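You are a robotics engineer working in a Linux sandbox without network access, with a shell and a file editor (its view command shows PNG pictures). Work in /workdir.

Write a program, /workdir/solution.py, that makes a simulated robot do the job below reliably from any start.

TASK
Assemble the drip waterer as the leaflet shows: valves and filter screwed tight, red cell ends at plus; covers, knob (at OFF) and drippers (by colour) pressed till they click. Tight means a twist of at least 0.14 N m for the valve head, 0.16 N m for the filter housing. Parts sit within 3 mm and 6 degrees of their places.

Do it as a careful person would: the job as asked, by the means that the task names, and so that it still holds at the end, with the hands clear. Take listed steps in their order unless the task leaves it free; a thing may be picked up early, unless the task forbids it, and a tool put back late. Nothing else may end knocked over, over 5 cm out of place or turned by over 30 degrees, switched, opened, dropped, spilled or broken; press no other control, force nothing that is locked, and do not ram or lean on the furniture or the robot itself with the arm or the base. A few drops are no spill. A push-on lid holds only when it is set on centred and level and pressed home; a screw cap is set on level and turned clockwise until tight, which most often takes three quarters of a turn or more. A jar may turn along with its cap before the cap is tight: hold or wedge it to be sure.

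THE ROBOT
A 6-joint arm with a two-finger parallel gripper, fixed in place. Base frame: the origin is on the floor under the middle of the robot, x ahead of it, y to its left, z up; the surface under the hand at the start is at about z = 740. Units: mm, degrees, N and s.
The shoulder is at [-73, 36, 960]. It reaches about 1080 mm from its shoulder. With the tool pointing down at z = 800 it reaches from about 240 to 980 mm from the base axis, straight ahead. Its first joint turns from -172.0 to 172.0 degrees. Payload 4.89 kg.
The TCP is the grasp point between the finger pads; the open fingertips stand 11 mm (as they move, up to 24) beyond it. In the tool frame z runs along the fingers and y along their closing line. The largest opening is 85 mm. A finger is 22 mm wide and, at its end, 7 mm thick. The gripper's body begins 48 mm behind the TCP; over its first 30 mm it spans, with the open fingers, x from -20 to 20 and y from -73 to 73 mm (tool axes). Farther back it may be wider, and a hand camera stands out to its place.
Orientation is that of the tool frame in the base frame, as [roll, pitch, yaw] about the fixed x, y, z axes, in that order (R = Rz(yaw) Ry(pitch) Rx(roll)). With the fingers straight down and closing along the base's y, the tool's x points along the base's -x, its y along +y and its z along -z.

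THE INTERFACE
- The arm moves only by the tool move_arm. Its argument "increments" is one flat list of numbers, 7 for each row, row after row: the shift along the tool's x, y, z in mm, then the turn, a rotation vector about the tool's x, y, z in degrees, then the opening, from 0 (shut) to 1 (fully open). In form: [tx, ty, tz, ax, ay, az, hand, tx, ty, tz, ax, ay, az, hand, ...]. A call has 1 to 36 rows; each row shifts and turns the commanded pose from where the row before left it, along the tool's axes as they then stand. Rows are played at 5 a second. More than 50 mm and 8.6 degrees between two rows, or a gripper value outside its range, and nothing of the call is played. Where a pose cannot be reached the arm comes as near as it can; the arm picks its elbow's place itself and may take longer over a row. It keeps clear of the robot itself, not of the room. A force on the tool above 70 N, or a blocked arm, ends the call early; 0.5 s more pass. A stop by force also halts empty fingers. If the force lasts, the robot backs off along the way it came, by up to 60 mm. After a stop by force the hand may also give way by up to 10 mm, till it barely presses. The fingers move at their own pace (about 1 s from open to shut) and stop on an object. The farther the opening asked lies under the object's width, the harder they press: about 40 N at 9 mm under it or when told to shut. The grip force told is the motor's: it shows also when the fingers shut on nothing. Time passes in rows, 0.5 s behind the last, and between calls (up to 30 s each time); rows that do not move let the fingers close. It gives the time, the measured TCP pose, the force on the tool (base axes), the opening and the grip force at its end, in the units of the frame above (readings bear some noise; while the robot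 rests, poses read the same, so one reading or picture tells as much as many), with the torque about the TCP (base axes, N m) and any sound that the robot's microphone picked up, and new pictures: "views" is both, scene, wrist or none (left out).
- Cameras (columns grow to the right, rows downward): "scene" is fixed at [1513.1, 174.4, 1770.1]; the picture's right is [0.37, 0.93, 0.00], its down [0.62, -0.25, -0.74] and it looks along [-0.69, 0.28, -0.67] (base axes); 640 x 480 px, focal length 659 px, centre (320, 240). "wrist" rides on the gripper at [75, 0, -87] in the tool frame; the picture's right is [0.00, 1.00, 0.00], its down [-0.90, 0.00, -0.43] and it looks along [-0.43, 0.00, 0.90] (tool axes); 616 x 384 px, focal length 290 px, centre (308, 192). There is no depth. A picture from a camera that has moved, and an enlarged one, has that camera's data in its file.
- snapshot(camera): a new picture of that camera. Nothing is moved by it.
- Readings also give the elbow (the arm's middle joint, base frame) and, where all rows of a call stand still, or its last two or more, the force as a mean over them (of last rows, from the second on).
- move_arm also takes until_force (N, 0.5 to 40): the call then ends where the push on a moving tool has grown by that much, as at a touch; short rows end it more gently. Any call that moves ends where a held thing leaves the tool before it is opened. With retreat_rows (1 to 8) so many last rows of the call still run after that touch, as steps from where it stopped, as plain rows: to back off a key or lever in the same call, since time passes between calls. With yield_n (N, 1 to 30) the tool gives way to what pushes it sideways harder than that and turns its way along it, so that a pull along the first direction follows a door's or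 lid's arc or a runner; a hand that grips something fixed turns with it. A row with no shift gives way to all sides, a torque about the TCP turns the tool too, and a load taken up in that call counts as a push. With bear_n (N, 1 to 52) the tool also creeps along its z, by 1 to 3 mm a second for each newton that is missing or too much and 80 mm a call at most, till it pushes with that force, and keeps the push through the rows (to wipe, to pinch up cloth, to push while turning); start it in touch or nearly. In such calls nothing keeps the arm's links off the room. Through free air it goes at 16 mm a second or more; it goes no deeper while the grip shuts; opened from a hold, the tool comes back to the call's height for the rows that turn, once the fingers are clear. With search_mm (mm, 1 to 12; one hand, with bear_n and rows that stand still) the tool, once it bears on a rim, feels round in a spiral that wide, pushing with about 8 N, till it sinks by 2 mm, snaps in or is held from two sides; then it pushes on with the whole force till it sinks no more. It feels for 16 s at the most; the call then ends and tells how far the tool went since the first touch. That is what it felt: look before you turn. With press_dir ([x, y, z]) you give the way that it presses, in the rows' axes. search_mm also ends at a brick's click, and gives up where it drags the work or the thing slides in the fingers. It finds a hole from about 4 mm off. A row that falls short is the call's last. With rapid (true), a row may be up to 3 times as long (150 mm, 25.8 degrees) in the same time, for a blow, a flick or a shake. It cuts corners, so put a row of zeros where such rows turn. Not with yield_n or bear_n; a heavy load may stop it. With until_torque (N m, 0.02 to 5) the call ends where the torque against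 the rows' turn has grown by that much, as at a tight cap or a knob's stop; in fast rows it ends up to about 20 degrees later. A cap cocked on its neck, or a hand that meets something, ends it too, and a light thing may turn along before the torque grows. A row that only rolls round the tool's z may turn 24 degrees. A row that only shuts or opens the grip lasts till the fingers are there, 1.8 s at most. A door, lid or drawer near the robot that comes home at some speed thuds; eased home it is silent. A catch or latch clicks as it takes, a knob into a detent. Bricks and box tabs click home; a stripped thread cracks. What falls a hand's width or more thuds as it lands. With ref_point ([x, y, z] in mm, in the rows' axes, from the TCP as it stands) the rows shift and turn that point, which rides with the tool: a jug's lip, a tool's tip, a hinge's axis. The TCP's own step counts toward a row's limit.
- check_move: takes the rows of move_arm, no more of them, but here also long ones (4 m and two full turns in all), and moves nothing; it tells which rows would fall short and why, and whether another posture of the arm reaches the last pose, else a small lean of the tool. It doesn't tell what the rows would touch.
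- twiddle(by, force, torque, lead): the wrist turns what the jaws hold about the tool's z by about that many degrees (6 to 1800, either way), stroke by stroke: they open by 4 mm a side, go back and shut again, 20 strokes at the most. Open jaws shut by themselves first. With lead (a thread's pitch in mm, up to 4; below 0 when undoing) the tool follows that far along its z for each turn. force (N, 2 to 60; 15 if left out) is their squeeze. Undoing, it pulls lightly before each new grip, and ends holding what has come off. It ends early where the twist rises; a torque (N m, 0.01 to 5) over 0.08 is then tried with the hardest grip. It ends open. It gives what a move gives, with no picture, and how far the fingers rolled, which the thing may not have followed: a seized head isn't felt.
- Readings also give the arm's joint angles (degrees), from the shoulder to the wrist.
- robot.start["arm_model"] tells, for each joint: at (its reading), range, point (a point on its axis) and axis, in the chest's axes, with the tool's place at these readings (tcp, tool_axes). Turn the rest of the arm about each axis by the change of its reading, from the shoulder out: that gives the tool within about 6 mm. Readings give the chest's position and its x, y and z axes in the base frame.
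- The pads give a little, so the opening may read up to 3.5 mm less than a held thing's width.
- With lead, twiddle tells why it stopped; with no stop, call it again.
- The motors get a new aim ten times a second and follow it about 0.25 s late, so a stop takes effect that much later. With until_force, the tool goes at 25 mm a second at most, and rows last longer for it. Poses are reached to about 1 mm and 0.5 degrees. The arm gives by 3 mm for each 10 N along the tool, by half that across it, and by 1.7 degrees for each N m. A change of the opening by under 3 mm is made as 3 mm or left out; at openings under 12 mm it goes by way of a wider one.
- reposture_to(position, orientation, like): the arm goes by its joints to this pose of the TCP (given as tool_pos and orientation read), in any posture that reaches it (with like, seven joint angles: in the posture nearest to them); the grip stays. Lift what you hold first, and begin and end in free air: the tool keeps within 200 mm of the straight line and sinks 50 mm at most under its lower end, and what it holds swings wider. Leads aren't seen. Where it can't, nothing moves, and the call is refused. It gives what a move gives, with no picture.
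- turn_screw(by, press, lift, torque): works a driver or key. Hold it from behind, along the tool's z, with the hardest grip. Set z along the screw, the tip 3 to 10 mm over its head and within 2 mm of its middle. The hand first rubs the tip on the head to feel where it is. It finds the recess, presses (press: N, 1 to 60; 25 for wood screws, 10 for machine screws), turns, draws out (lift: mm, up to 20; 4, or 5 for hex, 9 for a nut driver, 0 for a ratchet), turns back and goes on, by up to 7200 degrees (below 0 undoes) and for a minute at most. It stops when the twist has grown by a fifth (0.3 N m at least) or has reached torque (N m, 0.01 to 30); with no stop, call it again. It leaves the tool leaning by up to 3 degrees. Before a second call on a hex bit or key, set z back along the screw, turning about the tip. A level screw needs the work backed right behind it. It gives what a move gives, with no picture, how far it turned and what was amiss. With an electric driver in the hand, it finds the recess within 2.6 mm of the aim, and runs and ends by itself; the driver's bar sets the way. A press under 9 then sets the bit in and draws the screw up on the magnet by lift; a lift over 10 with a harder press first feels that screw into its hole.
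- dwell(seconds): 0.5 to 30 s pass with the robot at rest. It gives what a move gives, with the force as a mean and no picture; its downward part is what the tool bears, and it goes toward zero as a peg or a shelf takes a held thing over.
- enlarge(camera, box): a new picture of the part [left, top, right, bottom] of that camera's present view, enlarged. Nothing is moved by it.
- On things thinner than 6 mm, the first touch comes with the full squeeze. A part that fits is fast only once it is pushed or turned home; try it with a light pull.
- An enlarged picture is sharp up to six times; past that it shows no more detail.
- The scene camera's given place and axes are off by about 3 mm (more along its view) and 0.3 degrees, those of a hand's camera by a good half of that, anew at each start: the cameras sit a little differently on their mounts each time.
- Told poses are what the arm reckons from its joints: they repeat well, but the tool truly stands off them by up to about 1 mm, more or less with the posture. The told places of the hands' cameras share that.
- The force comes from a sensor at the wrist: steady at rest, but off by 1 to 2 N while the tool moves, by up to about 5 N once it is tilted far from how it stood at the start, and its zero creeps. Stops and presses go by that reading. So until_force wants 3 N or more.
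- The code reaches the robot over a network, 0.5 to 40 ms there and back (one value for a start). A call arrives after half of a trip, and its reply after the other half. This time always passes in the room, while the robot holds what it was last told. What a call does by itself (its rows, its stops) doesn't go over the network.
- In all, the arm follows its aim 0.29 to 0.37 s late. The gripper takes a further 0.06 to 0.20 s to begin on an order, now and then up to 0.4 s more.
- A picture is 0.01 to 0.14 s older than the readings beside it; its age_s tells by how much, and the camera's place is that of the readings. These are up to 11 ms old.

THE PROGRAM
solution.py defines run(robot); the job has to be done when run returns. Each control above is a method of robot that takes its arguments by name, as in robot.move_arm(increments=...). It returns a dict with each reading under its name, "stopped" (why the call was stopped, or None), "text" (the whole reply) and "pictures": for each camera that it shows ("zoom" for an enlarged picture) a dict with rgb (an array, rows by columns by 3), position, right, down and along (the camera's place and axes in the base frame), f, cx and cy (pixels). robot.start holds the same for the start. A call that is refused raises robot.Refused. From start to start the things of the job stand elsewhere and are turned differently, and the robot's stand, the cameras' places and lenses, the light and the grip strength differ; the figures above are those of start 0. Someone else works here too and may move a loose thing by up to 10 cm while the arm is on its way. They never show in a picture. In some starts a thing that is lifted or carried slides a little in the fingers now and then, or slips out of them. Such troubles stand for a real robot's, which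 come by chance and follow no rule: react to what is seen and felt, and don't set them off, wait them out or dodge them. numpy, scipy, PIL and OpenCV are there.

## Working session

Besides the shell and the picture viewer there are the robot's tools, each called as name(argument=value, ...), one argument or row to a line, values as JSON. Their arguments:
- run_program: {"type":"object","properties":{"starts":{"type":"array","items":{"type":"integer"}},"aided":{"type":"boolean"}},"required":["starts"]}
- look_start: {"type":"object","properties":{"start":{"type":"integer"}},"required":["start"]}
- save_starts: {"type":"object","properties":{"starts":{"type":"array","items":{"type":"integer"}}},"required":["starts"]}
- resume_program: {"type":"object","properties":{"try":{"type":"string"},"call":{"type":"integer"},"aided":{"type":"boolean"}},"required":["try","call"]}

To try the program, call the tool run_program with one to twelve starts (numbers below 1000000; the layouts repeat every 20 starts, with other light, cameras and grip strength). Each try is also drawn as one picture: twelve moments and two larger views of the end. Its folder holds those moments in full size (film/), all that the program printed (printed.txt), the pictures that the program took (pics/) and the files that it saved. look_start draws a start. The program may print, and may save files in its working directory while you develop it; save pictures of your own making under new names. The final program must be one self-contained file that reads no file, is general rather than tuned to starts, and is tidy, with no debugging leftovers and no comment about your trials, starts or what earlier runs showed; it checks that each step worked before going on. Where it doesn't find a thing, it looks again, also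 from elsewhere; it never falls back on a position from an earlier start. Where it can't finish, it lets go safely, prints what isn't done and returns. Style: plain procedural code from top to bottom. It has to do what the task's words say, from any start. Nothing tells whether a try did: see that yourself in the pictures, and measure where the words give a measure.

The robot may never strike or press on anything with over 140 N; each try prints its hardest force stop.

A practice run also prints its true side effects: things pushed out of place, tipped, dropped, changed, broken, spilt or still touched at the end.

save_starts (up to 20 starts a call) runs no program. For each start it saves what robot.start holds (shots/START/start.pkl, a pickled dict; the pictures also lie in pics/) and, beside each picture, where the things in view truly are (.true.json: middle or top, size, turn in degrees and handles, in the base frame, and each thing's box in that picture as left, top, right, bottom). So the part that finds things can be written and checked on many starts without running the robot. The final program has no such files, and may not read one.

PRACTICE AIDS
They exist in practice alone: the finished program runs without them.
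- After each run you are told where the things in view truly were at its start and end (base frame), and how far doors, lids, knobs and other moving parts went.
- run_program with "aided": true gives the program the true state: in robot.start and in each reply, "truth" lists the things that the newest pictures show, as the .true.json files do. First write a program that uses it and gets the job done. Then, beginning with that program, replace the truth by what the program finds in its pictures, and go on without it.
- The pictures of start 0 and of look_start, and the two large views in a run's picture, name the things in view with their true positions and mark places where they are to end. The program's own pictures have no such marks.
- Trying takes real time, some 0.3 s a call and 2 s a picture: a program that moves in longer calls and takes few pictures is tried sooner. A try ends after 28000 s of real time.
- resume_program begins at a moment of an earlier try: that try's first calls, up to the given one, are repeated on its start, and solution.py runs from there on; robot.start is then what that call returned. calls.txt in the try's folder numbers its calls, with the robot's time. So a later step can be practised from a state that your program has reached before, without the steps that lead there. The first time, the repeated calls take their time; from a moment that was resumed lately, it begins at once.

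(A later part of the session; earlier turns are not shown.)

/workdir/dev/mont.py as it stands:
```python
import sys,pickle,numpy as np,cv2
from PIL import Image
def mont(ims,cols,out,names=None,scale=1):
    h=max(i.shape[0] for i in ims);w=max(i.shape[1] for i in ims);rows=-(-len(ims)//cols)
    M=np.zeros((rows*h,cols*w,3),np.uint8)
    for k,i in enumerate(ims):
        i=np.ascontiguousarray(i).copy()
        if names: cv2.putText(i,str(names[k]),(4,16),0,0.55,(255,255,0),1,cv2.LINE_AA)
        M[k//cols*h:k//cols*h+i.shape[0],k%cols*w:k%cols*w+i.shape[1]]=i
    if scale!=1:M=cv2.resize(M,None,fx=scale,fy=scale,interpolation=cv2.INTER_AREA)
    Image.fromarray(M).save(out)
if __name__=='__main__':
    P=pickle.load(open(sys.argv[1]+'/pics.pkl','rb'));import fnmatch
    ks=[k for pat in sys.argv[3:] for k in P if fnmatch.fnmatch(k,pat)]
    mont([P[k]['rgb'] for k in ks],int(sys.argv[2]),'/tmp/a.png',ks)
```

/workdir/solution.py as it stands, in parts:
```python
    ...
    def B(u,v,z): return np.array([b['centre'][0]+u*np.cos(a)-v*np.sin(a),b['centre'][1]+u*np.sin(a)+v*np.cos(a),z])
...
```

View /tmp/a.png

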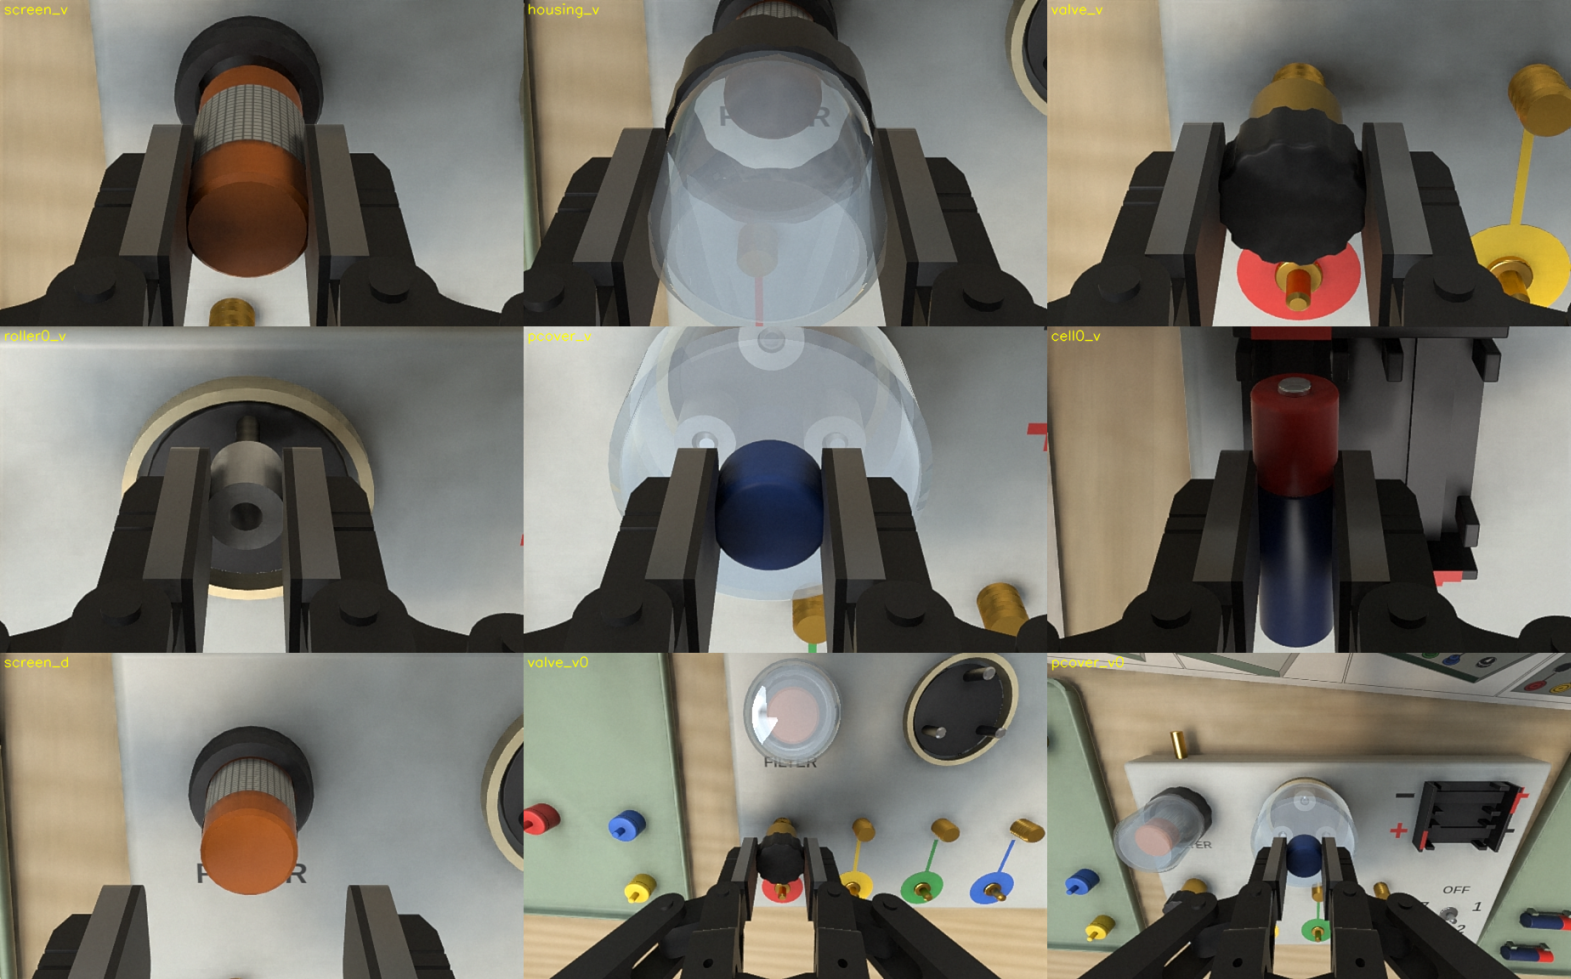

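```bash
mkdir -p /workdir/src; cd /workdir; cat > src/a_model.py <<'E'
"""Assembles the drip waterer in the order of its leaflet.

Everything is found by fitting simple shapes to the pictures. Poses are 4 x 4
matrices in the robot's frame. The waterer's own frame lies on its plate: u runs
from the filter toward the cells, v from the drippers toward the pump, z up.
Units: mm, degrees, N.
"""
from types import SimpleNamespace as Record

import cv2
import numpy as np
from scipy.spatial.transform import Rotation

# ---------------------------------------------------------------- geometry


def pose(place=(0, 0, 0), yaw=0.0, pitch=0.0, roll=0.0):
    result = np.eye(4)
    result[:3, :3] = Rotation.from_euler("xyz", [roll, pitch, yaw], degrees=True).as_matrix()
    result[:3, 3] = place
    return result


def shifted(frame, shift):
    return pose(shift) @ frame


def carry(frame, points):
    return np.asarray(points, float) @ frame[:3, :3].T + frame[:3, 3]


def inverse(frame):
    return np.linalg.inv(frame)


def wrap(angle):
    return (angle + 180) % 360 - 180


def heading(vector):
    return np.degrees(np.arctan2(vector[1], vector[0]))


def circle(x, y, z, radius, count):
    angles = (np.arange(count) + 0.5) * 2 * np.pi / count
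    return np.c_[x + radius * np.cos(angles), y + radius * np.sin(angles), np.full(count, z)]


def ramp(value, start, end):
    return np.clip((value - start) / (end - start), 0, 1)


# ------------------------------------------------------------------ shapes


def shape(drums=(), blocks=(), rings=(), lines=(), patches=()):
    """A model of a thing.

    drums (x, y, z0, z1, radius) and blocks (low corner, high corner) are its solids,
    rings (x, y, z, radius) and lines (polygons) its edges, patches (colour, points) its paint.
    """
    points, tangents = [np.zeros((0, 3))], [np.zeros((0, 3))]
    for x, y, z, radius in rings:
        ring = circle(0, 0, 0, 1, int(np.clip(4 * radius, 12, 64)))
        points.append(ring * radius + (x, y, z))
        tangents.append(np.cross((0, 0, 1), ring))
    for line in lines:
        for start, end in zip(np.array(line[:-1], float), np.array(line[1:], float)):
            length = np.linalg.norm(end - start)
            count = int(np.clip(length / 1.5, 1, 36))
            points.append(np.linspace(start, end, count + 2)[1:-1])
            tangents.append(np.tile((end - start) / length, (count, 1)))
    return Record(drums=list(drums), blocks=[np.array(b, float) for b in blocks],
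                  points=np.vstack(points), tangents=np.vstack(tangents),
                  patches=[(colour, np.array(spots, float)) for colour, spots in patches])


def turned(steps, rings, lines=(), patches=()):
    """A round part made of steps (z0, z1, radius, colour), with edges (z, radius)."""
    paint = []
    for z0, z1, radius, colour in steps:
        if colour:
            sides = [circle(0, 0, z0 + (z1 - z0) * k, radius, 10) for k in (0.3, 0.7)]
            ends = [circle(0, 0, z, 0.7 * radius, 10) for z in (z0, z1)]
            paint.append((colour, np.vstack(sides + ends)))
    return shape(drums=[(0, 0, z0, z1, radius) for z0, z1, radius, _ in steps],
                 rings=[(0, 0, z, radius) for z, radius in rings],
                 lines=lines, patches=paint + list(patches))


def rectangle(x, y, z, half_x, half_y):
    return [(x + a * half_x, y + b * half_y, z) for a, b in ((-1, -1), (1, -1), (1, 1), (-1, 1), (-1, -1))]


COLOURS = ("red", "yellow", "green", "blue")
OUTLETS = (-117, -65, -13, 39)
PINS = ((-24, 72), (-38.7, 46.5), (-9.3, 46.5))
PLATE_HALF = (145, 88)

BASE = shape(
    drums=[(u, -14, 0, 11.7, 6) for u in OUTLETS] + [(-112, 55, 0, 9, 16), (-24, 55, 0, 5.7, 27.45)],
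    blocks=[((57.5, 31, 0), (114.5, 79, 14))],
    rings=[(u, -66, 0, 15.4) for u in OUTLETS] + [(-112, 55, 0, 16), (-24, 55, 5.7, 24.55)],
    lines=[[(u + side, -49, 0), (u + side, -25, 0)] for u in OUTLETS for side in (-1.2, 1.2)]
    + [rectangle(0, 0, 0, *PLATE_HALF)]
    + [[(u - 6, v + side, 0), (u + 6, v + side, 0)] for u, v in ((46, 69), (126, 41)) for side in (-1.6, 1.6)],
    patches=[(colour, circle(u, -66, 0, 12.5, 10)) for u, colour in zip(OUTLETS, COLOURS)])

SCREEN = turned([(0, 9, 10.5, "orange"), (9, 29.5, 10.8, None), (29.5, 39.5, 10.5, "orange")],
                [(0, 10.5), (9, 10.8), (29.5, 10.8), (39.3, 10.3)])
HOUSING = turned([(0, 14, 20.1, None), (14, 45, 19, "clear")], [(0, 20.1), (14, 20.1), (45, 19)])
VALVE = turned([(0, 16.5, 9.4, "brass"), (16.5, 28.5, 12.6, "black")], [(0, 9.4), (16.5, 12.6), (28.3, 12.5)])
ROLLER = turned([(0, 14, 7, "white")], [(0, 7), (14, 7), (14, 2.9)])
PUMP_COVER = turned([(0, 22, 31, None), (25, 37.5, 10, "blue")], [(0, 31), (22, 31), (25, 10), (37.2, 9.9)])
CELL = turned([(-25.1, 7.9, 7, "navy"), (7.9, 24.1, 7, "red")], [(-25.1, 7), (7.9, 7), (24.1, 7)])
CELL_COVER = shape(
    blocks=[((-31.25, -27.25, 0), (31.25, 27.25, 23))],
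    lines=[rectangle(0, 0, z, 31.25, 27.25) for z in (0, 23)]
    + [[(x, y, 0), (x, y, 23)] for x in (-31.25, 31.25) for y in (-27.25, 27.25)],
    patches=[("green", np.vstack([circle(0, 0, z, radius, 12) for radius in (12, 24) for z in (0, 23)]))])
DRIPPERS = {colour: turned([(0, 14, 10, colour), (14, 22, 2.5, None)], [(0, 10), (14, 10), (22, 2.5)])
            for colour in COLOURS}
KNOB = turned([(0, 14.5, 15, "black")], [(0, 15), (14.3, 14.9)],
              lines=[[(14, 0, 14.6), (-3, 4, 14.6), (-3, -4, 14.6), (14, 0, 14.6)]],
              patches=[("white", [(x, 0, 14.6) for x in (-1, 1, 3, 5, 7)])])


def fingertip(opening):
    """How far the fingertips stand beyond the TCP."""
    return np.interp(opening, [0, 14, 20, 30, 45, 60, 85], [24.4, 24.9, 24.6, 23.8, 22, 19.5, 11.5])


def gripper(opening):
    """The fingers and their links as blocks in the tool's frame."""
    tip, gap = fingertip(opening), opening / 2
    blocks = [((-22, -75, -80), (22, 75, -40))]
    for near, far, back, front in ((-0.3, 8.5, -40, 0.8), (0, 18, -60, -5), (0, 32, -60, -28), (0, 60, -70, -42)):
        blocks.append(((-12, gap + near, tip + back), (12, gap + far, tip + front)))
        blocks.append(((-12, -gap - far, tip + back), (12, -gap - near, tip + front)))
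    return shape(blocks=blocks)

E
cat > src/b_vision.py <<'E'

# ------------------------------------------------------------------ vision


def make_view(picture, tool=None, opening=None):
    """A picture with its camera, its colour slopes and the fingers that stand in it."""
    frame = pose(picture["position"])
    frame[:3, :3] = np.column_stack([picture[axis] for axis in ("right", "down", "along")])
    rgb = np.asarray(picture["rgb"], np.float32)[..., :3]
    smooth = cv2.GaussianBlur(rgb, (0, 0), 1.5 if picture["f"] > 750 else 0.7)
    return Record(told=frame, frame=frame, focal=picture["f"], centre=np.array([picture["cx"], picture["cy"]]),
                  rgb=smooth, slopes=[cv2.Sobel(smooth, -1, k, 1 - k, scale=0.125) for k in (1, 0)],
                  size=np.array(rgb.shape[1::-1]), tool=tool, maps=None,
                  blockers=[] if tool is None else [(gripper(opening), tool)])


def project(view, points):
    local = (np.asarray(points, float) - view.frame[:3, 3]) @ view.frame[:3, :3]
    return view.centre + view.focal * local[..., :2] / np.maximum(local[..., 2:], 1)


def on_level(view, pixels, height):
    rays = np.c_[(np.atleast_2d(pixels) - view.centre) / view.focal, np.ones(len(np.atleast_2d(pixels)))]
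    rays = rays @ view.frame[:3, :3].T
    return view.frame[:3, 3] + rays * (height - view.frame[2, 3]) / rays[:, 2:]


def pixels_per_mm(view, points):
    return view.focal / np.maximum((points - view.frame[:3, 3]) @ view.frame[:3, 2], 1)


def sample(image, pixels, method=cv2.INTER_LINEAR):
    return cv2.remap(image, (pixels - 0.5).astype(np.float32), None, method)


def hidden(view, points, bodies):
    """Which points lie behind one of the bodies (model, pose), seen from the camera."""
    result = np.zeros(len(points), bool)
    for model, frame in bodies:
        back = inverse(frame)
        start = carry(back, points)
        ray = carry(back, view.frame[:3, 3]) - start + 1e-9
        for low, high in model.blocks:
            a, b = (low + 0.2 - start) / ray, (high - 0.2 - start) / ray
            result |= np.maximum(np.minimum(a, b).max(1), 0) < np.maximum(a, b).min(1)
        for x, y, z0, z1, radius in model.drums:
            offset = start[:, :2] - (x, y)
            square = (ray[:, :2] ** 2).sum(1)
            middle = -(offset * ray[:, :2]).sum(1) / square
            half = np.sqrt(np.maximum(middle ** 2 - ((offset ** 2).sum(1) - (radius - 0.35) ** 2) / square, 0))
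            a, b = (z0 + 0.05 - start[:, 2]) / ray[:, 2], (z1 - 0.35 - start[:, 2]) / ray[:, 2]
            enter = np.maximum(np.maximum(middle - half, np.minimum(a, b)), 0)
            result |= enter < np.minimum(middle + half, np.maximum(a, b))
    return result


def in_sight(view, points, bodies):
    pixels = project(view, points)
    return ((pixels > 4) & (pixels < view.size - 4)).all(-1) & ~hidden(view, points, bodies + view.blockers)


def outline(view, model, frame):
    """A model's edges and the contours of its drums: points in its own frame, normals in the picture."""
    eye = carry(inverse(frame), view.frame[:3, 3])
    points, tangents = [model.points], [model.tangents]
    for x, y, z0, z1, radius in model.drums:
        distance = np.hypot(eye[0] - x, eye[1] - y)
        if distance < radius + 0.15 * abs(eye[2]):
            continue
        count = int(max((z1 - z0) / 2.5, 2))
        for side in (-1, 1):
            angle = np.arctan2(eye[1] - y, eye[0] - x) + side * np.arccos(radius / distance)
            foot = np.array([x + radius * np.cos(angle), y + radius * np.sin(angle), 0])
            points.append(foot + np.outer(np.linspace(z0, z1, count + 2)[1:-1], (0, 0, 1)))
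            tangents.append(np.tile((0, 0, 1), (count, 1)))
    points, tangents = np.vstack(points), np.vstack(tangents)
    along = project(view, carry(frame, points + 0.1 * tangents)) - project(view, carry(frame, points))
    along /= np.linalg.norm(along, axis=1, keepdims=True) + 1e-9
    return points, np.c_[-along[:, 1], along[:, 0]]


def find_edges(view, model, frame, reach):
    """For each visible point of the outline, the picture's edge within reach (mm) of it."""
    points, normals = outline(view, model, frame)
    seen = in_sight(view, carry(frame, points), [(model, frame)])
    points, normals = points[seen], normals[seen]
    places = carry(frame, points)
    pixels, scale = project(view, places), pixels_per_mm(view, places)
    found = np.zeros(len(points), bool)
    if len(points):
        steps = np.linspace(-1, 1, 41)
        spans = np.maximum(reach * scale, 1.5)[:, None] * normals
        probes = pixels[:, None] + steps[:, None] * spans[:, None]
        dx, dy = (sample(slope, probes, cv2.INTER_CUBIC) for slope in view.slopes)
        nx, ny = normals[:, 0, None, None], normals[:, 1, None, None]
        across = np.linalg.norm(dx * nx + dy * ny, axis=2)
        clean = across - np.linalg.norm(dy * nx - dx * ny, axis=2)
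        least = (0.8 + sample(view.rgb, probes).mean(2) / 90) * (1 if view.focal > 750 else 2)
        peak = (across >= np.roll(across, 1, 1)) & (across > np.roll(across, -1, 1)) & (clean > least)
        peak[:, [0, -1]] = False
        merit = np.where(peak, np.sqrt(np.minimum(across / least, 8)) * np.exp(-1.5 * steps ** 2), 0)
        found = merit.max(1) > 0
        pixels = probes[np.arange(len(points)), merit.argmax(1)]
    return Record(points=points[found], normals=normals[found], pixels=pixels[found],
                  scale=scale[found], visible=len(points))


def fit(arrange, start, spread, reaches):
    """Adjusts numbers till the models that arrange(numbers) lists as (view, model, pose) lie on the edges.

    spread tells how far each number may be expected to stray. Returns the numbers and,
    for each entry of the list, the share of its visible outline that has an edge.
    """
    start, spread = np.array(start, float), np.array(spread, float)
    numbers = start.copy()

    def misses(values):
        return [((project(view, carry(frame, edge.points)) - edge.pixels) * edge.normals).sum(1) / edge.scale
                for (view, _, frame), edge in zip(arrange(values), edges)]

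    for reach in reaches:
        edges = [find_edges(view, model, frame, reach) for view, model, frame in arrange(numbers)]
        miss = np.concatenate(misses(numbers))
        slopes = np.column_stack([(np.concatenate(misses(numbers + step)) - miss) / 0.01
                                  for step in 0.01 * np.eye(len(numbers))])
        change = np.zeros(len(numbers))
        for width in (1, 0.6, 0.4, 0.3, 0.3):
            weight = 4 / (1 + ((miss + slopes @ change) / (width * reach)) ** 2) ** 2
            normal = slopes.T @ (slopes * weight[:, None]) + np.diag(spread ** -2)
            change = -np.linalg.solve(normal, slopes.T @ (weight * miss) + (numbers - start) / spread ** 2)
        numbers = numbers + change
    support = [(abs(miss) < np.maximum(0.5, 0.7 / edge.scale)).sum() / max(edge.visible, 30)
               for miss, edge in zip(misses(numbers), edges)]
    arrange(numbers)
    return numbers, support


def colour_maps(rgb):
    """For each named colour, how well every pixel agrees with it (0 to 1)."""
    hue, saturation, value = cv2.split(cv2.cvtColor(rgb / 255, cv2.COLOR_RGB2HSV))
    level = value / max(np.percentile(value, 70), 0.1)

    def tint(middle, width, pale, strong):
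        return ramp(abs(wrap(hue - middle)), width + 8, width) * ramp(saturation, pale, strong)

    maps = dict(red=tint(0, 11, 0.3, 0.45), orange=tint(23, 8, 0.45, 0.55), yellow=tint(51, 8, 0.4, 0.52),
                green=tint(140, 25, 0.28, 0.4), blue=tint(222, 16, 0.3, 0.45), brass=tint(42, 12, 0.35, 0.5),
                black=ramp(level, 0.7, 0.55) * ramp(saturation, 0.4, 0.28),
                white=ramp(saturation, 0.28, 0.16) * ramp(level, 0.5, 0.75),
                navy=np.maximum(tint(225, 25, 0.15, 0.3), ramp(level, 0.3, 0.2)),
                clear=np.maximum(ramp(saturation, 0.2, 0.1), tint(210, 40, 0, 0.05) * ramp(saturation, 0.45, 0.3)))
    return {name: image.astype(np.float32) for name, image in maps.items()}


def coarse_maps(view, scale):
    """The colour maps, and a map of edge directions blurred by about a millimetre."""
    if view.maps is None:
        view.maps = colour_maps(view.rgb)
        unit = (view.rgb.mean(2, keepdims=True) + 40) / 160
        dx, dy = (slope / unit for slope in view.slopes)
        xx, yy, xy = (cv2.GaussianBlur((a * b).sum(2), (0, 0), 0.7 * scale) for a, b in ((dx, dx), (dy, dy), (dx, dy)))
        view.maps["edges"] = np.dstack([xx - yy, 2 * xy]) / (xx + yy + 120 / scale ** 1.5)[..., None]
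    return view.maps


def paint_match(view, model, frame, shifts=np.zeros((1, 3))):
    """How well the picture bears the model's colours, for the pose moved by each of the shifts."""
    maps = coarse_maps(view, pixels_per_mm(view, frame[:3, 3]))
    sums = {}
    for colour, spots in model.patches:
        spots = carry(frame, spots)
        spots = spots[~hidden(view, spots, [(model, frame)] + view.blockers)]
        if len(spots) > 2:
            sums.setdefault(colour, []).append(sample(maps[colour], project(view, spots + shifts[:, None])))
    if not sums:
        return np.zeros(len(shifts))
    shares = np.array([np.hstack(values).mean(1) for values in sums.values()])
    weights = np.array([np.hstack(values).shape[1] for values in sums.values()]) + 10.0
    return weights @ shares / weights.sum()


def search(view, model, frames, spots, half):
    """Slides the model in each of its poses over squares round the spots; lists (score, pose), best first."""
    steps = np.arange(-half, half + 0.1, 1.5)
    shifts = np.array([(x, y, 0) for x in steps for y in steps])
    hits = []
    for spot in spots:
        for frame in frames:
            frame = shifted(frame, spot)
            maps = coarse_maps(view, pixels_per_mm(view, frame[:3, 3]))
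            paint = paint_match(view, model, frame, shifts)
            likely = np.flatnonzero(paint > 0.3)
            if not len(likely):
                continue
            points, normals = outline(view, model, frame)
            points = carry(frame, points)
            seen = ~hidden(view, points, [(model, frame)] + view.blockers)
            if seen.sum() < 12:
                continue
            points, normals = points[seen], normals[seen]
            doubled = np.c_[normals[:, 0] ** 2 - normals[:, 1] ** 2, 2 * normals[:, 0] * normals[:, 1]]
            edges = (sample(maps["edges"], project(view, points + shifts[likely, None])) * doubled).sum(2).mean(1)
            score = edges * paint[likely]
            hits.append((score.max(), shifted(frame, shifts[likely[score.argmax()]])))
    return sorted(hits, key=lambda hit: -hit[0])


def find_discs(view, height):
    """The waterer's pose from its row of four coloured discs, or None."""
    maps, spots = colour_maps(view.rgb), []
    for colour in COLOURS:
        mask = (maps[colour] > 0.5).astype(np.uint8)
        _, _, stats, middles = cv2.connectedComponentsWithStats(mask)
        places = on_level(view, middles[1:] + 0.5, height) if len(middles) > 1 else np.zeros((0, 3))
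        areas = stats[1:, cv2.CC_STAT_AREA] / pixels_per_mm(view, places) ** 2
        spots.append(places[(areas > 100) & (areas < 1400)])
    best, result = 9.0, None
    for red in spots[0]:
        for blue in spots[3]:
            if not len(spots[1]) or not len(spots[2]):
                continue
            error = abs(np.linalg.norm(blue - red) - (OUTLETS[3] - OUTLETS[0])) / 2
            error += sum(np.linalg.norm(spots[k] - red - (blue - red) * k / 3, axis=1).min() for k in (1, 2)) / 2
            if error < best:
                best = error
                result = pose((red + blue) / 2, heading(blue - red)) @ pose((-np.mean(OUTLETS), 66, 0))
    return result

E
cat > dev/vis.py <<'E'
import sys,pickle,glob,time
sys.path.insert(0,'/workdir/dev')
from mont import mont
for f in ('a_model','b_vision'): exec(open(f'/workdir/src/{f}.py').read())
np.set_printoptions(precision=2,suppress=True,linewidth=160)
def V(c,w=85,fix=None):
    T=None
    if 'tp' in c: T=pose(c['tp']);T[:3,:3]=c['tR']
    v=make_view(c,T,w);v.raw=c['rgb']
    if fix is not None: v.frame=v.told@fix
    return v
def overlay(v,items,k=1,reach=None):
    im=cv2.resize(np.ascontiguousarray(v.raw),None,fx=k,fy=k,interpolation=cv2.INTER_CUBIC)
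    for m,F in items:
        P,n=outline(v,m,F);W=carry(F,P);s=in_sight(v,W,[(m,F)])
        for q in project(v,W[s]): cv2.circle(im,tuple(np.round((q*k-.5)*16).astype(int)),14,(255,0,255),-1,cv2.LINE_AA,4)
        if reach:
            e=find_edges(v,m,F,reach)
            for q in e.pixels: cv2.circle(im,tuple(np.round((q*k-.5)*16).astype(int)),10,(0,255,0),-1,cv2.LINE_AA,4)
    return im
E
python3 - <<'E'
exec(open('/workdir/dev/vis.py').read())
import json
for s in range(20):
    st=pickle.load(open(f'shots/{s}/start.pkl','rb'))
    t=json.load(open(glob.glob(f'shots/{s}/pics/*scene*.true.json')[0]))['things'][0]
    out=[]
    for cam in('scene','wrist'):
        v=make_view(st['pictures'][cam]);B=find_discs(v,770)
        out.append(None if B is None else np.r_[B[:2,3]-t['centre'][:2],heading(B[:,0])-t['yaw']])
    print(s,t['foot_top_z'],out)
print({k:v for k,v in st['pictures']['wrist'].items() if k!='rgb'});print([k for k in st])
E
```

```text
0 [740.0, 788.0] [array([-11.37,   0.8 ,  -0.48]), None]
1 [740.0, 788.0] [array([-0.96,  0.98,  0.  ]), None]
2 [740.0, 788.0] [array([-4.  ,  3.74, -0.59]), array([-2.15, -0.03, -0.64])]
3 [740.0, 788.0] [None, array([-0.43,  6.24, -0.71])]
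4 [740.0, 788.0] [array([ 0.52, -0.11, -0.59]), array([-0.66,  4.66, -0.32])]
5 [740.0, 788.0] [array([-5.17,  1.57, -0.07]), array([-0.96,  3.59,  0.01])]
6 [740.0, 788.0] [array([-3.46,  2.49, -0.59]), None]
7 [740.0, 788.0] [array([ 1.95,  9.36, -0.21]), None]
8 [740.0, 788.0] [array([ 0.55,  3.47, -0.45]), array([-3.81,  4.32, -0.1 ])]
9 [740.0, 788.0] [array([ 6.03,  6.37, -0.49]), array([-2.8 ,  4.86, -0.62])]
10 [740.0, 788.0] [None, array([ 0.11,  2.8 , -0.09])]
11 [740.0, 788.0] [None, array([ 0.73,  3.88, -0.38])]
12 [740.0, 788.0] [array([-4.16, -2.11, -0.77]), None]
13 [740.0, 788.0] [array([ 3.53, -1.68,  0.07]), None]
14 [740.0, 788.0] [array([4.15, 1.02, 0.14]), array([-1.82,  3.43, -0.37])]
15 [740.0, 788.0] [None, array([-2.1 ,  5.95,  0.11])]
16 [740.0, 788.0] [None, array([ 1.65, -0.45,  0.63])]
17 [740.0, 788.0] [None, array([-2.82,  8.2 , -0.22])]
18 [740.0, 788.0] [None, None]
19 [740.0, 788.0] [None, None]
{'position': array([ 483.8,  -39.9, 1139. ]), 'right': array([0., 1., 0.]), 'down': array([ 0.9 , -0.  ,  0.43]), 'along': array([ 0.43, -0.  , -0.9 ]), 'f': 290.4, 'cx': 308.0, 'cy': 192.0, 'age_s': 0.042}
['stopped', 'text', 'clock', 'tool_pos', 'orientation', 'contact_force', 'moment', 'width', 'finger_force', 'joint angles', 'elbow', 'chest position', 'chest axes', 'pictures', 'arm_model']
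```

```bash
cd /workdir; python3 - <<'E'
exec(open('/workdir/dev/vis.py').read())
import json
ims=[]
for s in (3,10,11,15,18,19):
    st=pickle.load(open(f'shots/{s}/start.pkl','rb'))
    t=json.load(open(glob.glob(f'shots/{s}/pics/*scene*.true.json')[0]))['things'][0]
    v=make_view(st['pictures']['scene']);B=pose(list(t['centre'][:2])+[770],t['yaw'])
    c=project(v,B[:3,3]).astype(int)
    ims.append(cv2.resize(st['pictures']['scene']['rgb'][c[1]-50:c[1]+50,c[0]-70:c[0]+70],None,fx=3,fy=3))
    hsv=cv2.cvtColor(v.rgb/255,cv2.COLOR_RGB2HSV)
    print(s,[np.median(sample(hsv,project(v,carry(B,circle(u,-66,0,10,12)))[None])[0],0) for u in OUTLETS])
mont(ims,3,'/tmp/a.png')
print(repr(st['pictures']['wrist']['down'][0]),repr(st['pictures']['wrist']['position'][0]))
E
```

```text
3 [array([12.14,  0.49,  0.86], dtype=float32), array([41.25,  0.54,  0.96], dtype=float32), array([77.57,  0.3 ,  0.65], dtype=float32), array([184.83,   0.14,   0.64], dtype=float32)]
10 [array([7.43, 0.58, 0.92], dtype=float32), array([47.94,  0.6 ,  0.99], dtype=float32), array([102.42,   0.41,   0.66], dtype=float32), array([225.81,   0.34,   0.67], dtype=float32)]
11 [array([2.43, 0.42, 0.72], dtype=float32), array([44.02,  0.49,  0.86], dtype=float32), array([122.8 ,   0.29,   0.58], dtype=float32), array([225.57,   0.34,   0.64], dtype=float32)]
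15 [array([16.36,  0.71,  0.74], dtype=float32), array([42.42,  0.69,  0.76], dtype=float32), array([84.58,  0.46,  0.53], dtype=float32), array([167.38,   0.31,   0.53], dtype=float32)]
18 [array([8.3 , 0.55, 0.79], dtype=float32), array([44.84,  0.61,  0.9 ], dtype=float32), array([102.78,   0.38,   0.59], dtype=float32), array([224.28,   0.35,   0.61], dtype=float32)]
19 [array([312.08,   0.35,   0.76], dtype=float32), array([59.08,  0.39,  0.89], dtype=float32), array([140.48,   0.33,   0.71], dtype=float32), array([220.08,   0.46,   0.85], dtype=float32)]
np.float64(0.9025) np.float64(483.8)
```

View /tmp/a.png

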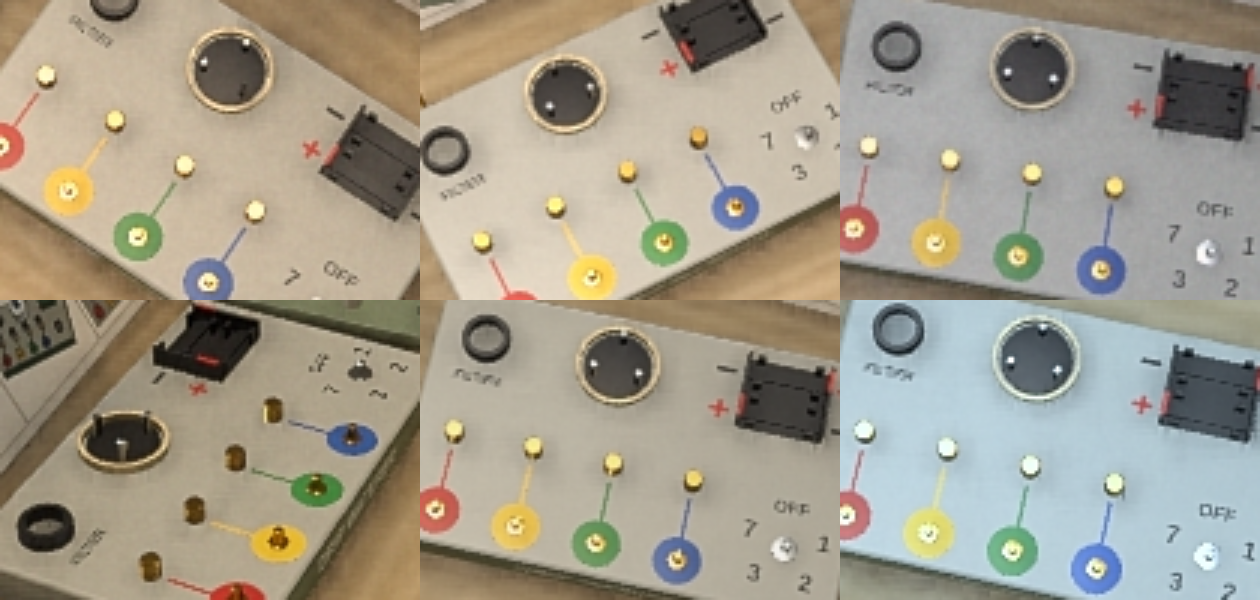

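```bash
cd /workdir; python3 - <<'E'
s=open('src/b_vision.py').read()
s=s.replace('''size=np.array(rgb.shape[1::-1]), tool=tool, maps=None,''','''size=np.array(rgb.shape[1::-1]), tool=tool, maps=None, gains=np.ones(3, np.float32),''')
s=s.replace("view.maps = colour_maps(view.rgb)","view.maps = colour_maps(view.rgb * view.gains)")
s=s.replace('''    maps, spots = colour_maps(view.rgb), []
''','''    scale = pixels_per_mm(view, on_level(view, view.centre, height))[0]
    surround = cv2.medianBlur(view.rgb.astype(np.uint8), 2 * int(np.clip(45 * scale, 10, 80)) + 1)
    maps, spots = colour_maps(150 * view.rgb / (surround + np.float32(1))), []
''')
s=s.replace('''(maps[colour] > 0.5).astype(np.uint8)''','''(maps[colour] > 0.3).astype(np.uint8)''')
s=s.replace('''    best, result = 9.0, None''','''    best, result = 12.0, None''')
open('src/b_vision.py','w').write(s)
E
python3 - <<'E'
exec(open('/workdir/dev/vis.py').read())
import json
for s in range(20):
    st=pickle.load(open(f'shots/{s}/start.pkl','rb'))
    t=json.load(open(glob.glob(f'shots/{s}/pics/*scene*.true.json')[0]))['things'][0]
    out=[]
    for cam in('scene','wrist'):
        v=make_view(st['pictures'][cam]);B=find_discs(v,770)
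        out.append(None if B is None else np.r_[B[:2,3]-t['centre'][:2],heading(B[:,0])-t['yaw']].round(0))
    print(s,*out,end=' | ')
print()
import copy
for s in (0,1,2,3,4,5,6,7,8,9,10,15):
    P=pickle.load(open(f'runs/009_start{s}/pics.pkl','rb'));t=P['scene']['truth'][0]
    vs=[V(P[k]) for k in('c0','c1','c2')]
    B=pose(list(t['centre'][:2])+[770.2],t['yaw'])@pose((2,-2,0))
    M=copy.copy(BASE);k=(abs(M.points[:,0])<140)&(abs(M.points[:,1])<85);M.points=M.points[k];M.tangents=M.tangents[k]
    def arr(x):
        for v in vs: v.frame=v.told@pose(x[4:7],*x[7:10])
        return [(v,M,B@pose(x[:3],x[3])) for v in vs]
    t0=time.time()
    x,sup=fit(arr,np.zeros(10),[5,5,5,2,2,2,2,.3,.3,.3],[6,4,2.5,1.5,1,.7])
    F=arr(x)[0][2];o=[]
    for ln,ax in (([(145,-70,0),(145,70,0)],0),([(-145,-70,0),(-145,70,0)],0),([(-120,88,0),(120,88,0)],1),([(-120,-88,0),(120,-88,0)],1)):
        m=shape(lines=[ln]);q=[]
        for v in vs:
            e=find_edges(v,m,F,4)
            q.append(np.median(carry(inverse(F),on_level(v,e.pixels,F[2,3]))[:,ax]) if len(e.pixels)>8 else np.nan)
        o.append(np.round(q,1))
    print(s,x,np.round(sup,2),round(time.time()-t0,1),'\n   ',*o)
E
```

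```text
0 [-12.   1.  -1.] None | 1 [-3.  1. -1.] None | 2 [-5.  4. -1.] [-2.  0. -0.] | 3 None [-0.  5. -0.] | 4 [-0.  0. -1.] [-1.  4. -0.] | 5 [-6.  2. -1.] [-2.  4. -0.] | 6 [-4.  3. -1.] None | 7 [ 1. 10. -1.] None | 8 [-1.  4. -2.] [-4.  4. -0.] | 9 [ 4.  7. -1.] [-2.  6. -1.] | 10 [-4.  4. -2.] [-0.  4. -1.] | 11 None [ 1.  5. -1.] | 12 [-6. -2. -2.] None | 13 [ 3. -1. -0.] None | 14 [ 3.  1. -0.] [-2.  2.  1.] | 15 [ 1.  8. -0.] [-2.  6. -0.] | 16 [-3.  1. -0.] [2. 0. 0.] | 17 [-4.  8. -1.] [-3.  7.  0.] | 18 [-4.  2. -1.] None | 19 None None | 
0 [-0.63  1.16  0.63 -0.31  2.6  -0.99 -0.51  0.22  0.18 -0.28] [0.98 0.94 0.98] 0.1 
    [141.1   nan 141.6] [-144.6 -144.5    nan] [88.7 90.  90.7] [-86.  -85.8 -86.2]
1 [ 0.23  2.31  4.17  0.32  0.12  0.56  0.96 -0.13 -0.02 -0.25] [0.99 0.96 0.98] 0.1 
    [nan nan nan] [-145.  -145.3    nan] [89.1 90.5 90.1] [-85.3 -86.  -86.2]
2 [-0.14  0.22  0.75 -0.15  0.43  1.27  0.53 -0.27  0.26  0.02] [0.98 0.98 0.98] 0.1 
    [nan nan nan] [-145.2 -144.5    nan] [88.7 90.2 90.3] [-85.3 -85.8 -86. ]
3 [-0.89 -0.19  3.   -0.74 -1.31  0.44  0.48  0.39 -0.28 -0.15] [0.99 0.97 0.98] 0.1 
    [nan nan nan] [-145.  -144.5    nan] [89.5 90.2 90.3] [-85.5 -86.  -86.4]
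4 [-0.25 -0.08  2.3  -0.09 -1.18  1.12  0.61 -0.22  0.12  0.04] [0.99 0.98 0.99] 0.1 
    [145.7   nan   nan] [-145.  -144.5    nan] [88.6 90.5 90.5] [-85.3 -86.2 -86. ]
5 [-0.7   0.75 -0.06 -0.29 -0.8   0.46 -0.04  0.2  -0.21 -0.09] [0.99 0.98 0.99] 0.1 
    [nan nan nan] [-145. -145.   nan] [89.3 90.4 90.5] [-85.5 -85.9 -86.2]
6 [-0.48  0.45 -0.85 -0.78  0.98 -0.87 -0.81  0.19 -0.27 -0.16] [0.98 0.98 0.98] 0.1 
    [146.6   nan 144.7] [-144.8 -144.2    nan] [88.7 90.3 90.4] [-85.5 -86.2 -86.3]
7 [ 0.09  0.4  -3.63  0.02  1.05 -2.28 -1.8   0.14  0.18  0.03] [0.96 0.87 0.96] 0.1 
    [141.3   nan 140.8] [-144.8 -145.5    nan] [90.3 90.7 90.6] [-85.8 -86.  -86.2]
8 [ 0.76  1.    1.94 -0.13  0.08  1.35  0.98  0.08 -0.21 -0.09] [0.99 0.98 0.99] 0.1 
    [nan nan nan] [-145.2 -144.7    nan] [88.4 90.2 90.2] [-85.8 -86.2 -86.2]
9 [ 0.96 -0.11  1.16  0.13 -2.38  0.26  0.52 -0.45  0.38 -0.21] [0.99 0.98 0.98] 0.1 
    [145.8   nan   nan] [-144.6 -143.9    nan] [90.  90.3 90.5] [-85.8 -86.  -86.2]
10 [-0.63  0.26 -2.47 -0.66 -0.82 -0.83 -1.18  0.35 -0.25  0.21] [0.89 0.95 0.97] 0.1 
    [141.1   nan 144.9] [-145. -145.   nan] [90.7 90.5 90.6] [-85.6 -85.8 -86. ]
15 [ 1.32 -0.82 -2.13 -0.33 -1.83  1.09  0.29  0.57 -0.11  0.06] [0.99 0.97 0.97] 0.1 
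    [141.1   nan   nan] [-145.  -144.4    nan] [88.4 90.4 90.5] [-85.8 -86.2 -86.4]
```

```bash
cd /workdir; python3 - <<'E'
s=open('src/a_model.py').read()
s=s.replace("+ [rectangle(0, 0, 0, *PLATE_HALF)]","+ [rectangle(0, 2, 0, 145, 88)]").replace("PLATE_HALF = (145, 88)\n","")
open('src/a_model.py','w').write(s)
E
python3 - <<'E'
exec(open('/workdir/dev/vis.py').read())
P=pickle.load(open(f'runs/004_start12/pics.pkl','rb'))
ks=[k for k in P if P[k]['f']<400 and 'tp' in P[k]];print(ks)
vs=[V(P[k]) for k in ks]
B=pose((624.23,398.15,770.2),139.48)
def arr(x):
    for v,k in zip(vs,ks): v.frame=v.told@pose(x[4:7],*x[7:10]);v.focal=P[k]['f']*(1+x[10]/100)
    return [(v,BASE,B@pose(x[:3],x[3])) for v in vs]
x,sup=fit(arr,np.zeros(11),[5,5,5,2,2,2,2,.3,.3,.3,1],[6,4,2.5,1.5,1,.7]);print(x,np.round(sup,2))
F=arr(x)[0][2]
for v,k in zip(vs,ks):
    y,s=fit(lambda y:[(v,BASE,F@pose(y[:3],y[3]))],np.zeros(4),[1,1,1,1],[1.5,1,.7]);print(k,carry(inverse(F),v.tool[:3,3]).round(),y,np.round(s,2))
P=pickle.load(open(f'runs/009_start6/pics.pkl','rb'));t=P['scene']['truth'][0];ks=('c0','c1','c2')
vs=[V(P[k]) for k in ks];B=pose(list(t['centre'][:2])+[770.2],t['yaw'])@pose((2,-2,0))
x,sup=fit(arr,np.zeros(11),[5,5,5,2,2,2,2,.3,.3,.3,.001],[6,4,2.5,1.5,1,.7]);F=arr(x)[0][2]
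mont([overlay(vs[0],[(BASE,F)],3)[100:900,250:1600]],1,'/tmp/a.png')
E
```

```text
['w0', 'w1', 'w2', 'w3', 'w4', 'w5', 'w6', 'w7', 'w8', 'w9', 'w10']
[ 0.02  0.07 -2.79  0.01  2.79 -1.63  0.96 -0.2  -0.01 -0.09  0.18] [0.87 0.88 0.92 0.97 0.76 0.92 0.88 0.96 0.89 0.9  0.93]
w0 [ -2. -57. 183.] [ 0.28 -0.14 -0.28 -0.06] [0.91]
w1 [ -2.   2. 132.] [ 0.02  0.05 -0.09 -0.02] [0.91]
w2 [ -2.   2. 132.] [-0.17 -0.01  0.36 -0.03] [0.94]
w3 [-92.   2.  93.] [-0.11 -0.02 -0.26 -0.03] [0.97]
w4 [59.  3. 93.] [ 0.37  0.15 -0.19 -0.03] [0.87]
w5 [-62.   2.  94.] [-0.21 -0.04  0.39 -0.05] [0.9]
w6 [89.  3. 91.] [0.07 0.13 0.04 0.04] [0.89]
w7 [-82. -28.  93.] [-0.07  0.12 -0.01  0.02] [0.97]
w8 [ 79. -26.  92.] [-0.02 -0.09 -0.05 -0.01] [0.89]
w9 [-2.  3. 92.] [-0.07 -0.13  0.06  0.01] [0.89]
w10 [-2.  2. 92.] [ 0.09  0.08  0.35 -0.02] [0.92]
```

View /tmp/a.png

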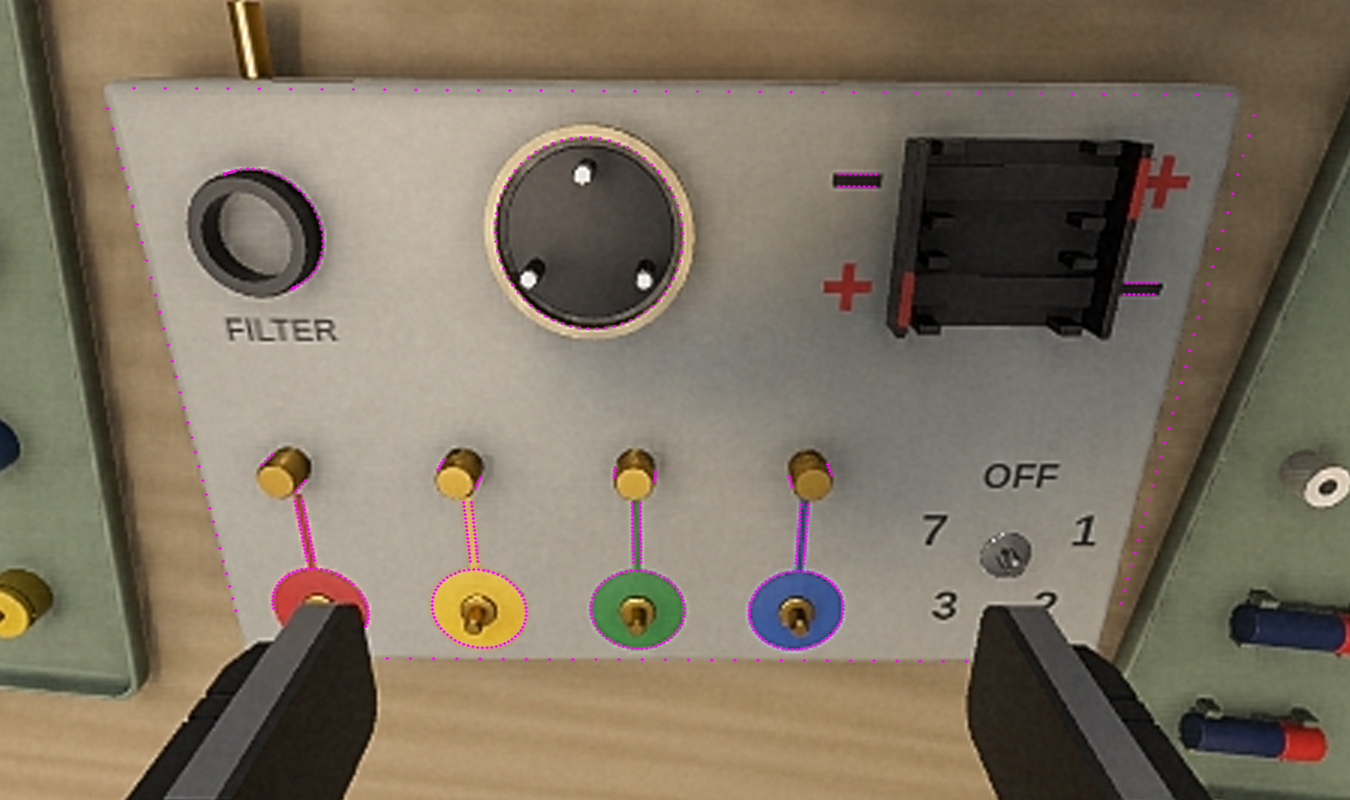

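```bash
cd /workdir; python3 - <<'E'
s=open('src/a_model.py').read()
a=s.index("BASE = shape(");b=s.index("SCREEN = ")
s=s[:a]+'''BASE = shape(
    drums=[(u, -14, 0, 11.7, 6) for u in OUTLETS] + [(-112, 55, 0, 9, 16), (-24, 55, 0, 5.7, 27.45)],
    blocks=[((57.5, 31, 0), (114.5, 79, 14))],
    rings=[(u, -66, 0, 15.4) for u in OUTLETS] + [(-112, 55, 0, 16), (-112, 55, 9, 11.5), (-24, 55, 5.7, 24.55)],
    lines=[[(u + side, -49, 0), (u + side, -25, 0)] for u in OUTLETS for side in (-1.2, 1.2)]
    + [rectangle(u, v, 0, 6.5, 1.6) for u, v in ((46, 69), (126, 41))]
    + [[(u + a * du, v + b * dv, 0) for du, dv in ((6.5, 0), (6.5, 1.6), (1.6, 1.6), (1.6, 6.5), (0, 6.5))]
       for u, v in ((46, 41), (126, 69)) for a in (-1, 1) for b in (-1, 1)],
    patches=[(colour, circle(u, -66, 0, 12.5, 10)) for u, colour in zip(OUTLETS, COLOURS)])

'''+s[b:]
open('src/a_model.py','w').write(s)
E
python3 - <<'E'
exec(open('/workdir/dev/vis.py').read())
P=pickle.load(open(f'runs/004_start12/pics.pkl','rb'))
ks=[k for k in P if 'tp' in P[k]]
vs=[V(P[k]) for k in ks]
B=pose((624.23,398.15,770.2),139.48)
def arr(x):
    for v in vs: v.frame=v.told@pose(x[4:7],*x[7:10])
    return [(v,BASE,B@pose(x[:3],x[3])) for v in vs]
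x,sup=fit(arr,np.zeros(10),[5,5,.001,2,2,2,2,.3,.3,.3],[6,4,2.5,1.5,1,.7]);print(x,np.round(sup,2))
F=arr(x)[0][2];FIX=pose(x[4:7],*x[7:10]);pickle.dump((F,FIX),open('dev/s12.pkl','wb'))
P5=pickle.load(open(f'runs/005_start12/pics.pkl','rb'));print([k for k in P5 if k.endswith('_a')])
vs+=[V(P5[k],85,FIX) for k in P5 if 'tp' in P5[k]]
import copy
def chk(name,c,**k):
    m=shape(**k);m.blocks=[];
    out=[]
    for v in vs: v.blockers=v.blockers[:1]+[(BASE,F)]
    def a(y):
        S=np.diag([1+y[3]/100,1+y[3]/100,1,1]);return [(v,m,F@pose(np.array(c)+y[:3])@S) for v in vs]
    y,s=fit(a,np.zeros(4),[1,1,1,5],[1,.7,.5]);print(name,y,round(max(s),2))
for u in OUTLETS: chk('disc',(u,-66,0),rings=[(0,0,0,15.4)])
for u in OUTLETS: chk('stud',(u,-14,11.7),rings=[(0,0,0,5)])
chk('sock',(-112,55,0),rings=[(0,0,0,16)]);chk('socki',(-112,55,9),rings=[(0,0,0,11.5)]);chk('ring',(-24,55,5.7),rings=[(0,0,0,24.55)])
for u,v_ in ((46, 69), (126, 41)): chk('minus',(u,v_,0),lines=[rectangle(0,0,0,6.5,1.6)])
for u,v_ in ((46, 41), (126, 69)): chk('plus',(u,v_,0),lines=[[(a * du,b * dv, 0) for du, dv in ((6.5, 0), (6.5, 1.6), (1.6, 1.6), (1.6, 6.5), (0, 6.5))] for a in (-1, 1) for b in (-1, 1)])
for p in PINS: chk('pin',p+(17.2,),rings=[(0,0,0,2.2)])
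chk('shaft',(104,-44,9.2),rings=[(0,0,0,2.7)])
E
```

```text
[-0.01  0.05 -0.   -0.03  3.09 -0.47 -1.14 -0.17 -0.1  -0.1 ] [0.96 0.95 0.98 0.98 0.96 0.99 0.99 0.82 1.   0.   0.97 0.99 1.   1.   0.96 1.   0.   0.98 0.99 1.   0.99 0.97 1.   0.   0.96 0.99 0.98 1.   0.28]
['screen_a', 'housing_a', 'valve_a', 'drip_a', 'roller_a', 'cell_a', 'pcover_a', 'bcover_a', 'knob_a', 'filter_a', 'stud_a', 'nip_a', 'pump_a', 'holder_a', 'shaft_a']
disc [-0.07 -0.02 -0.03  0.04] 1.0
disc [-0.06 -0.    0.1  -0.32] 1.0
disc [ 0.02  0.01 -0.01 -0.07] 1.0
disc [ 0.04 -0.   -0.09 -0.13] 1.0
stud [-0.04 -0.01 -0.08 -0.13] 0.67
stud [0.06 0.03 0.02 0.1 ] 0.67
stud [0.09 0.03 0.09 0.55] 0.67
stud [ 0.12  0.03 -0.    0.37] 0.67
sock [-0.05 -0.13 -0.06 -0.83] 1.0
socki [-0.   -0.11  0.6  -1.25] 1.0
ring [ 0.07  0.01  0.05 -0.31] 1.0
minus [ 0.06 -0.03  0.09 -2.08] 0.67
minus [ 0.16  0.1  -0.22 -1.  ] 0.67
plus [ 0.09 -0.03  0.21 -1.84] 1.0
plus [ 0.03  0.14  0.04 -1.7 ] 1.0
pin [-0.33  0.23 -0.37 -0.95] 0.4
pin [-0.1   0.09 -0.35  0.96] 0.4
pin [-0.17  0.2  -0.31 -0.32] 0.4
shaft [-0.11  0.08 -0.32  3.06] 0.37
```

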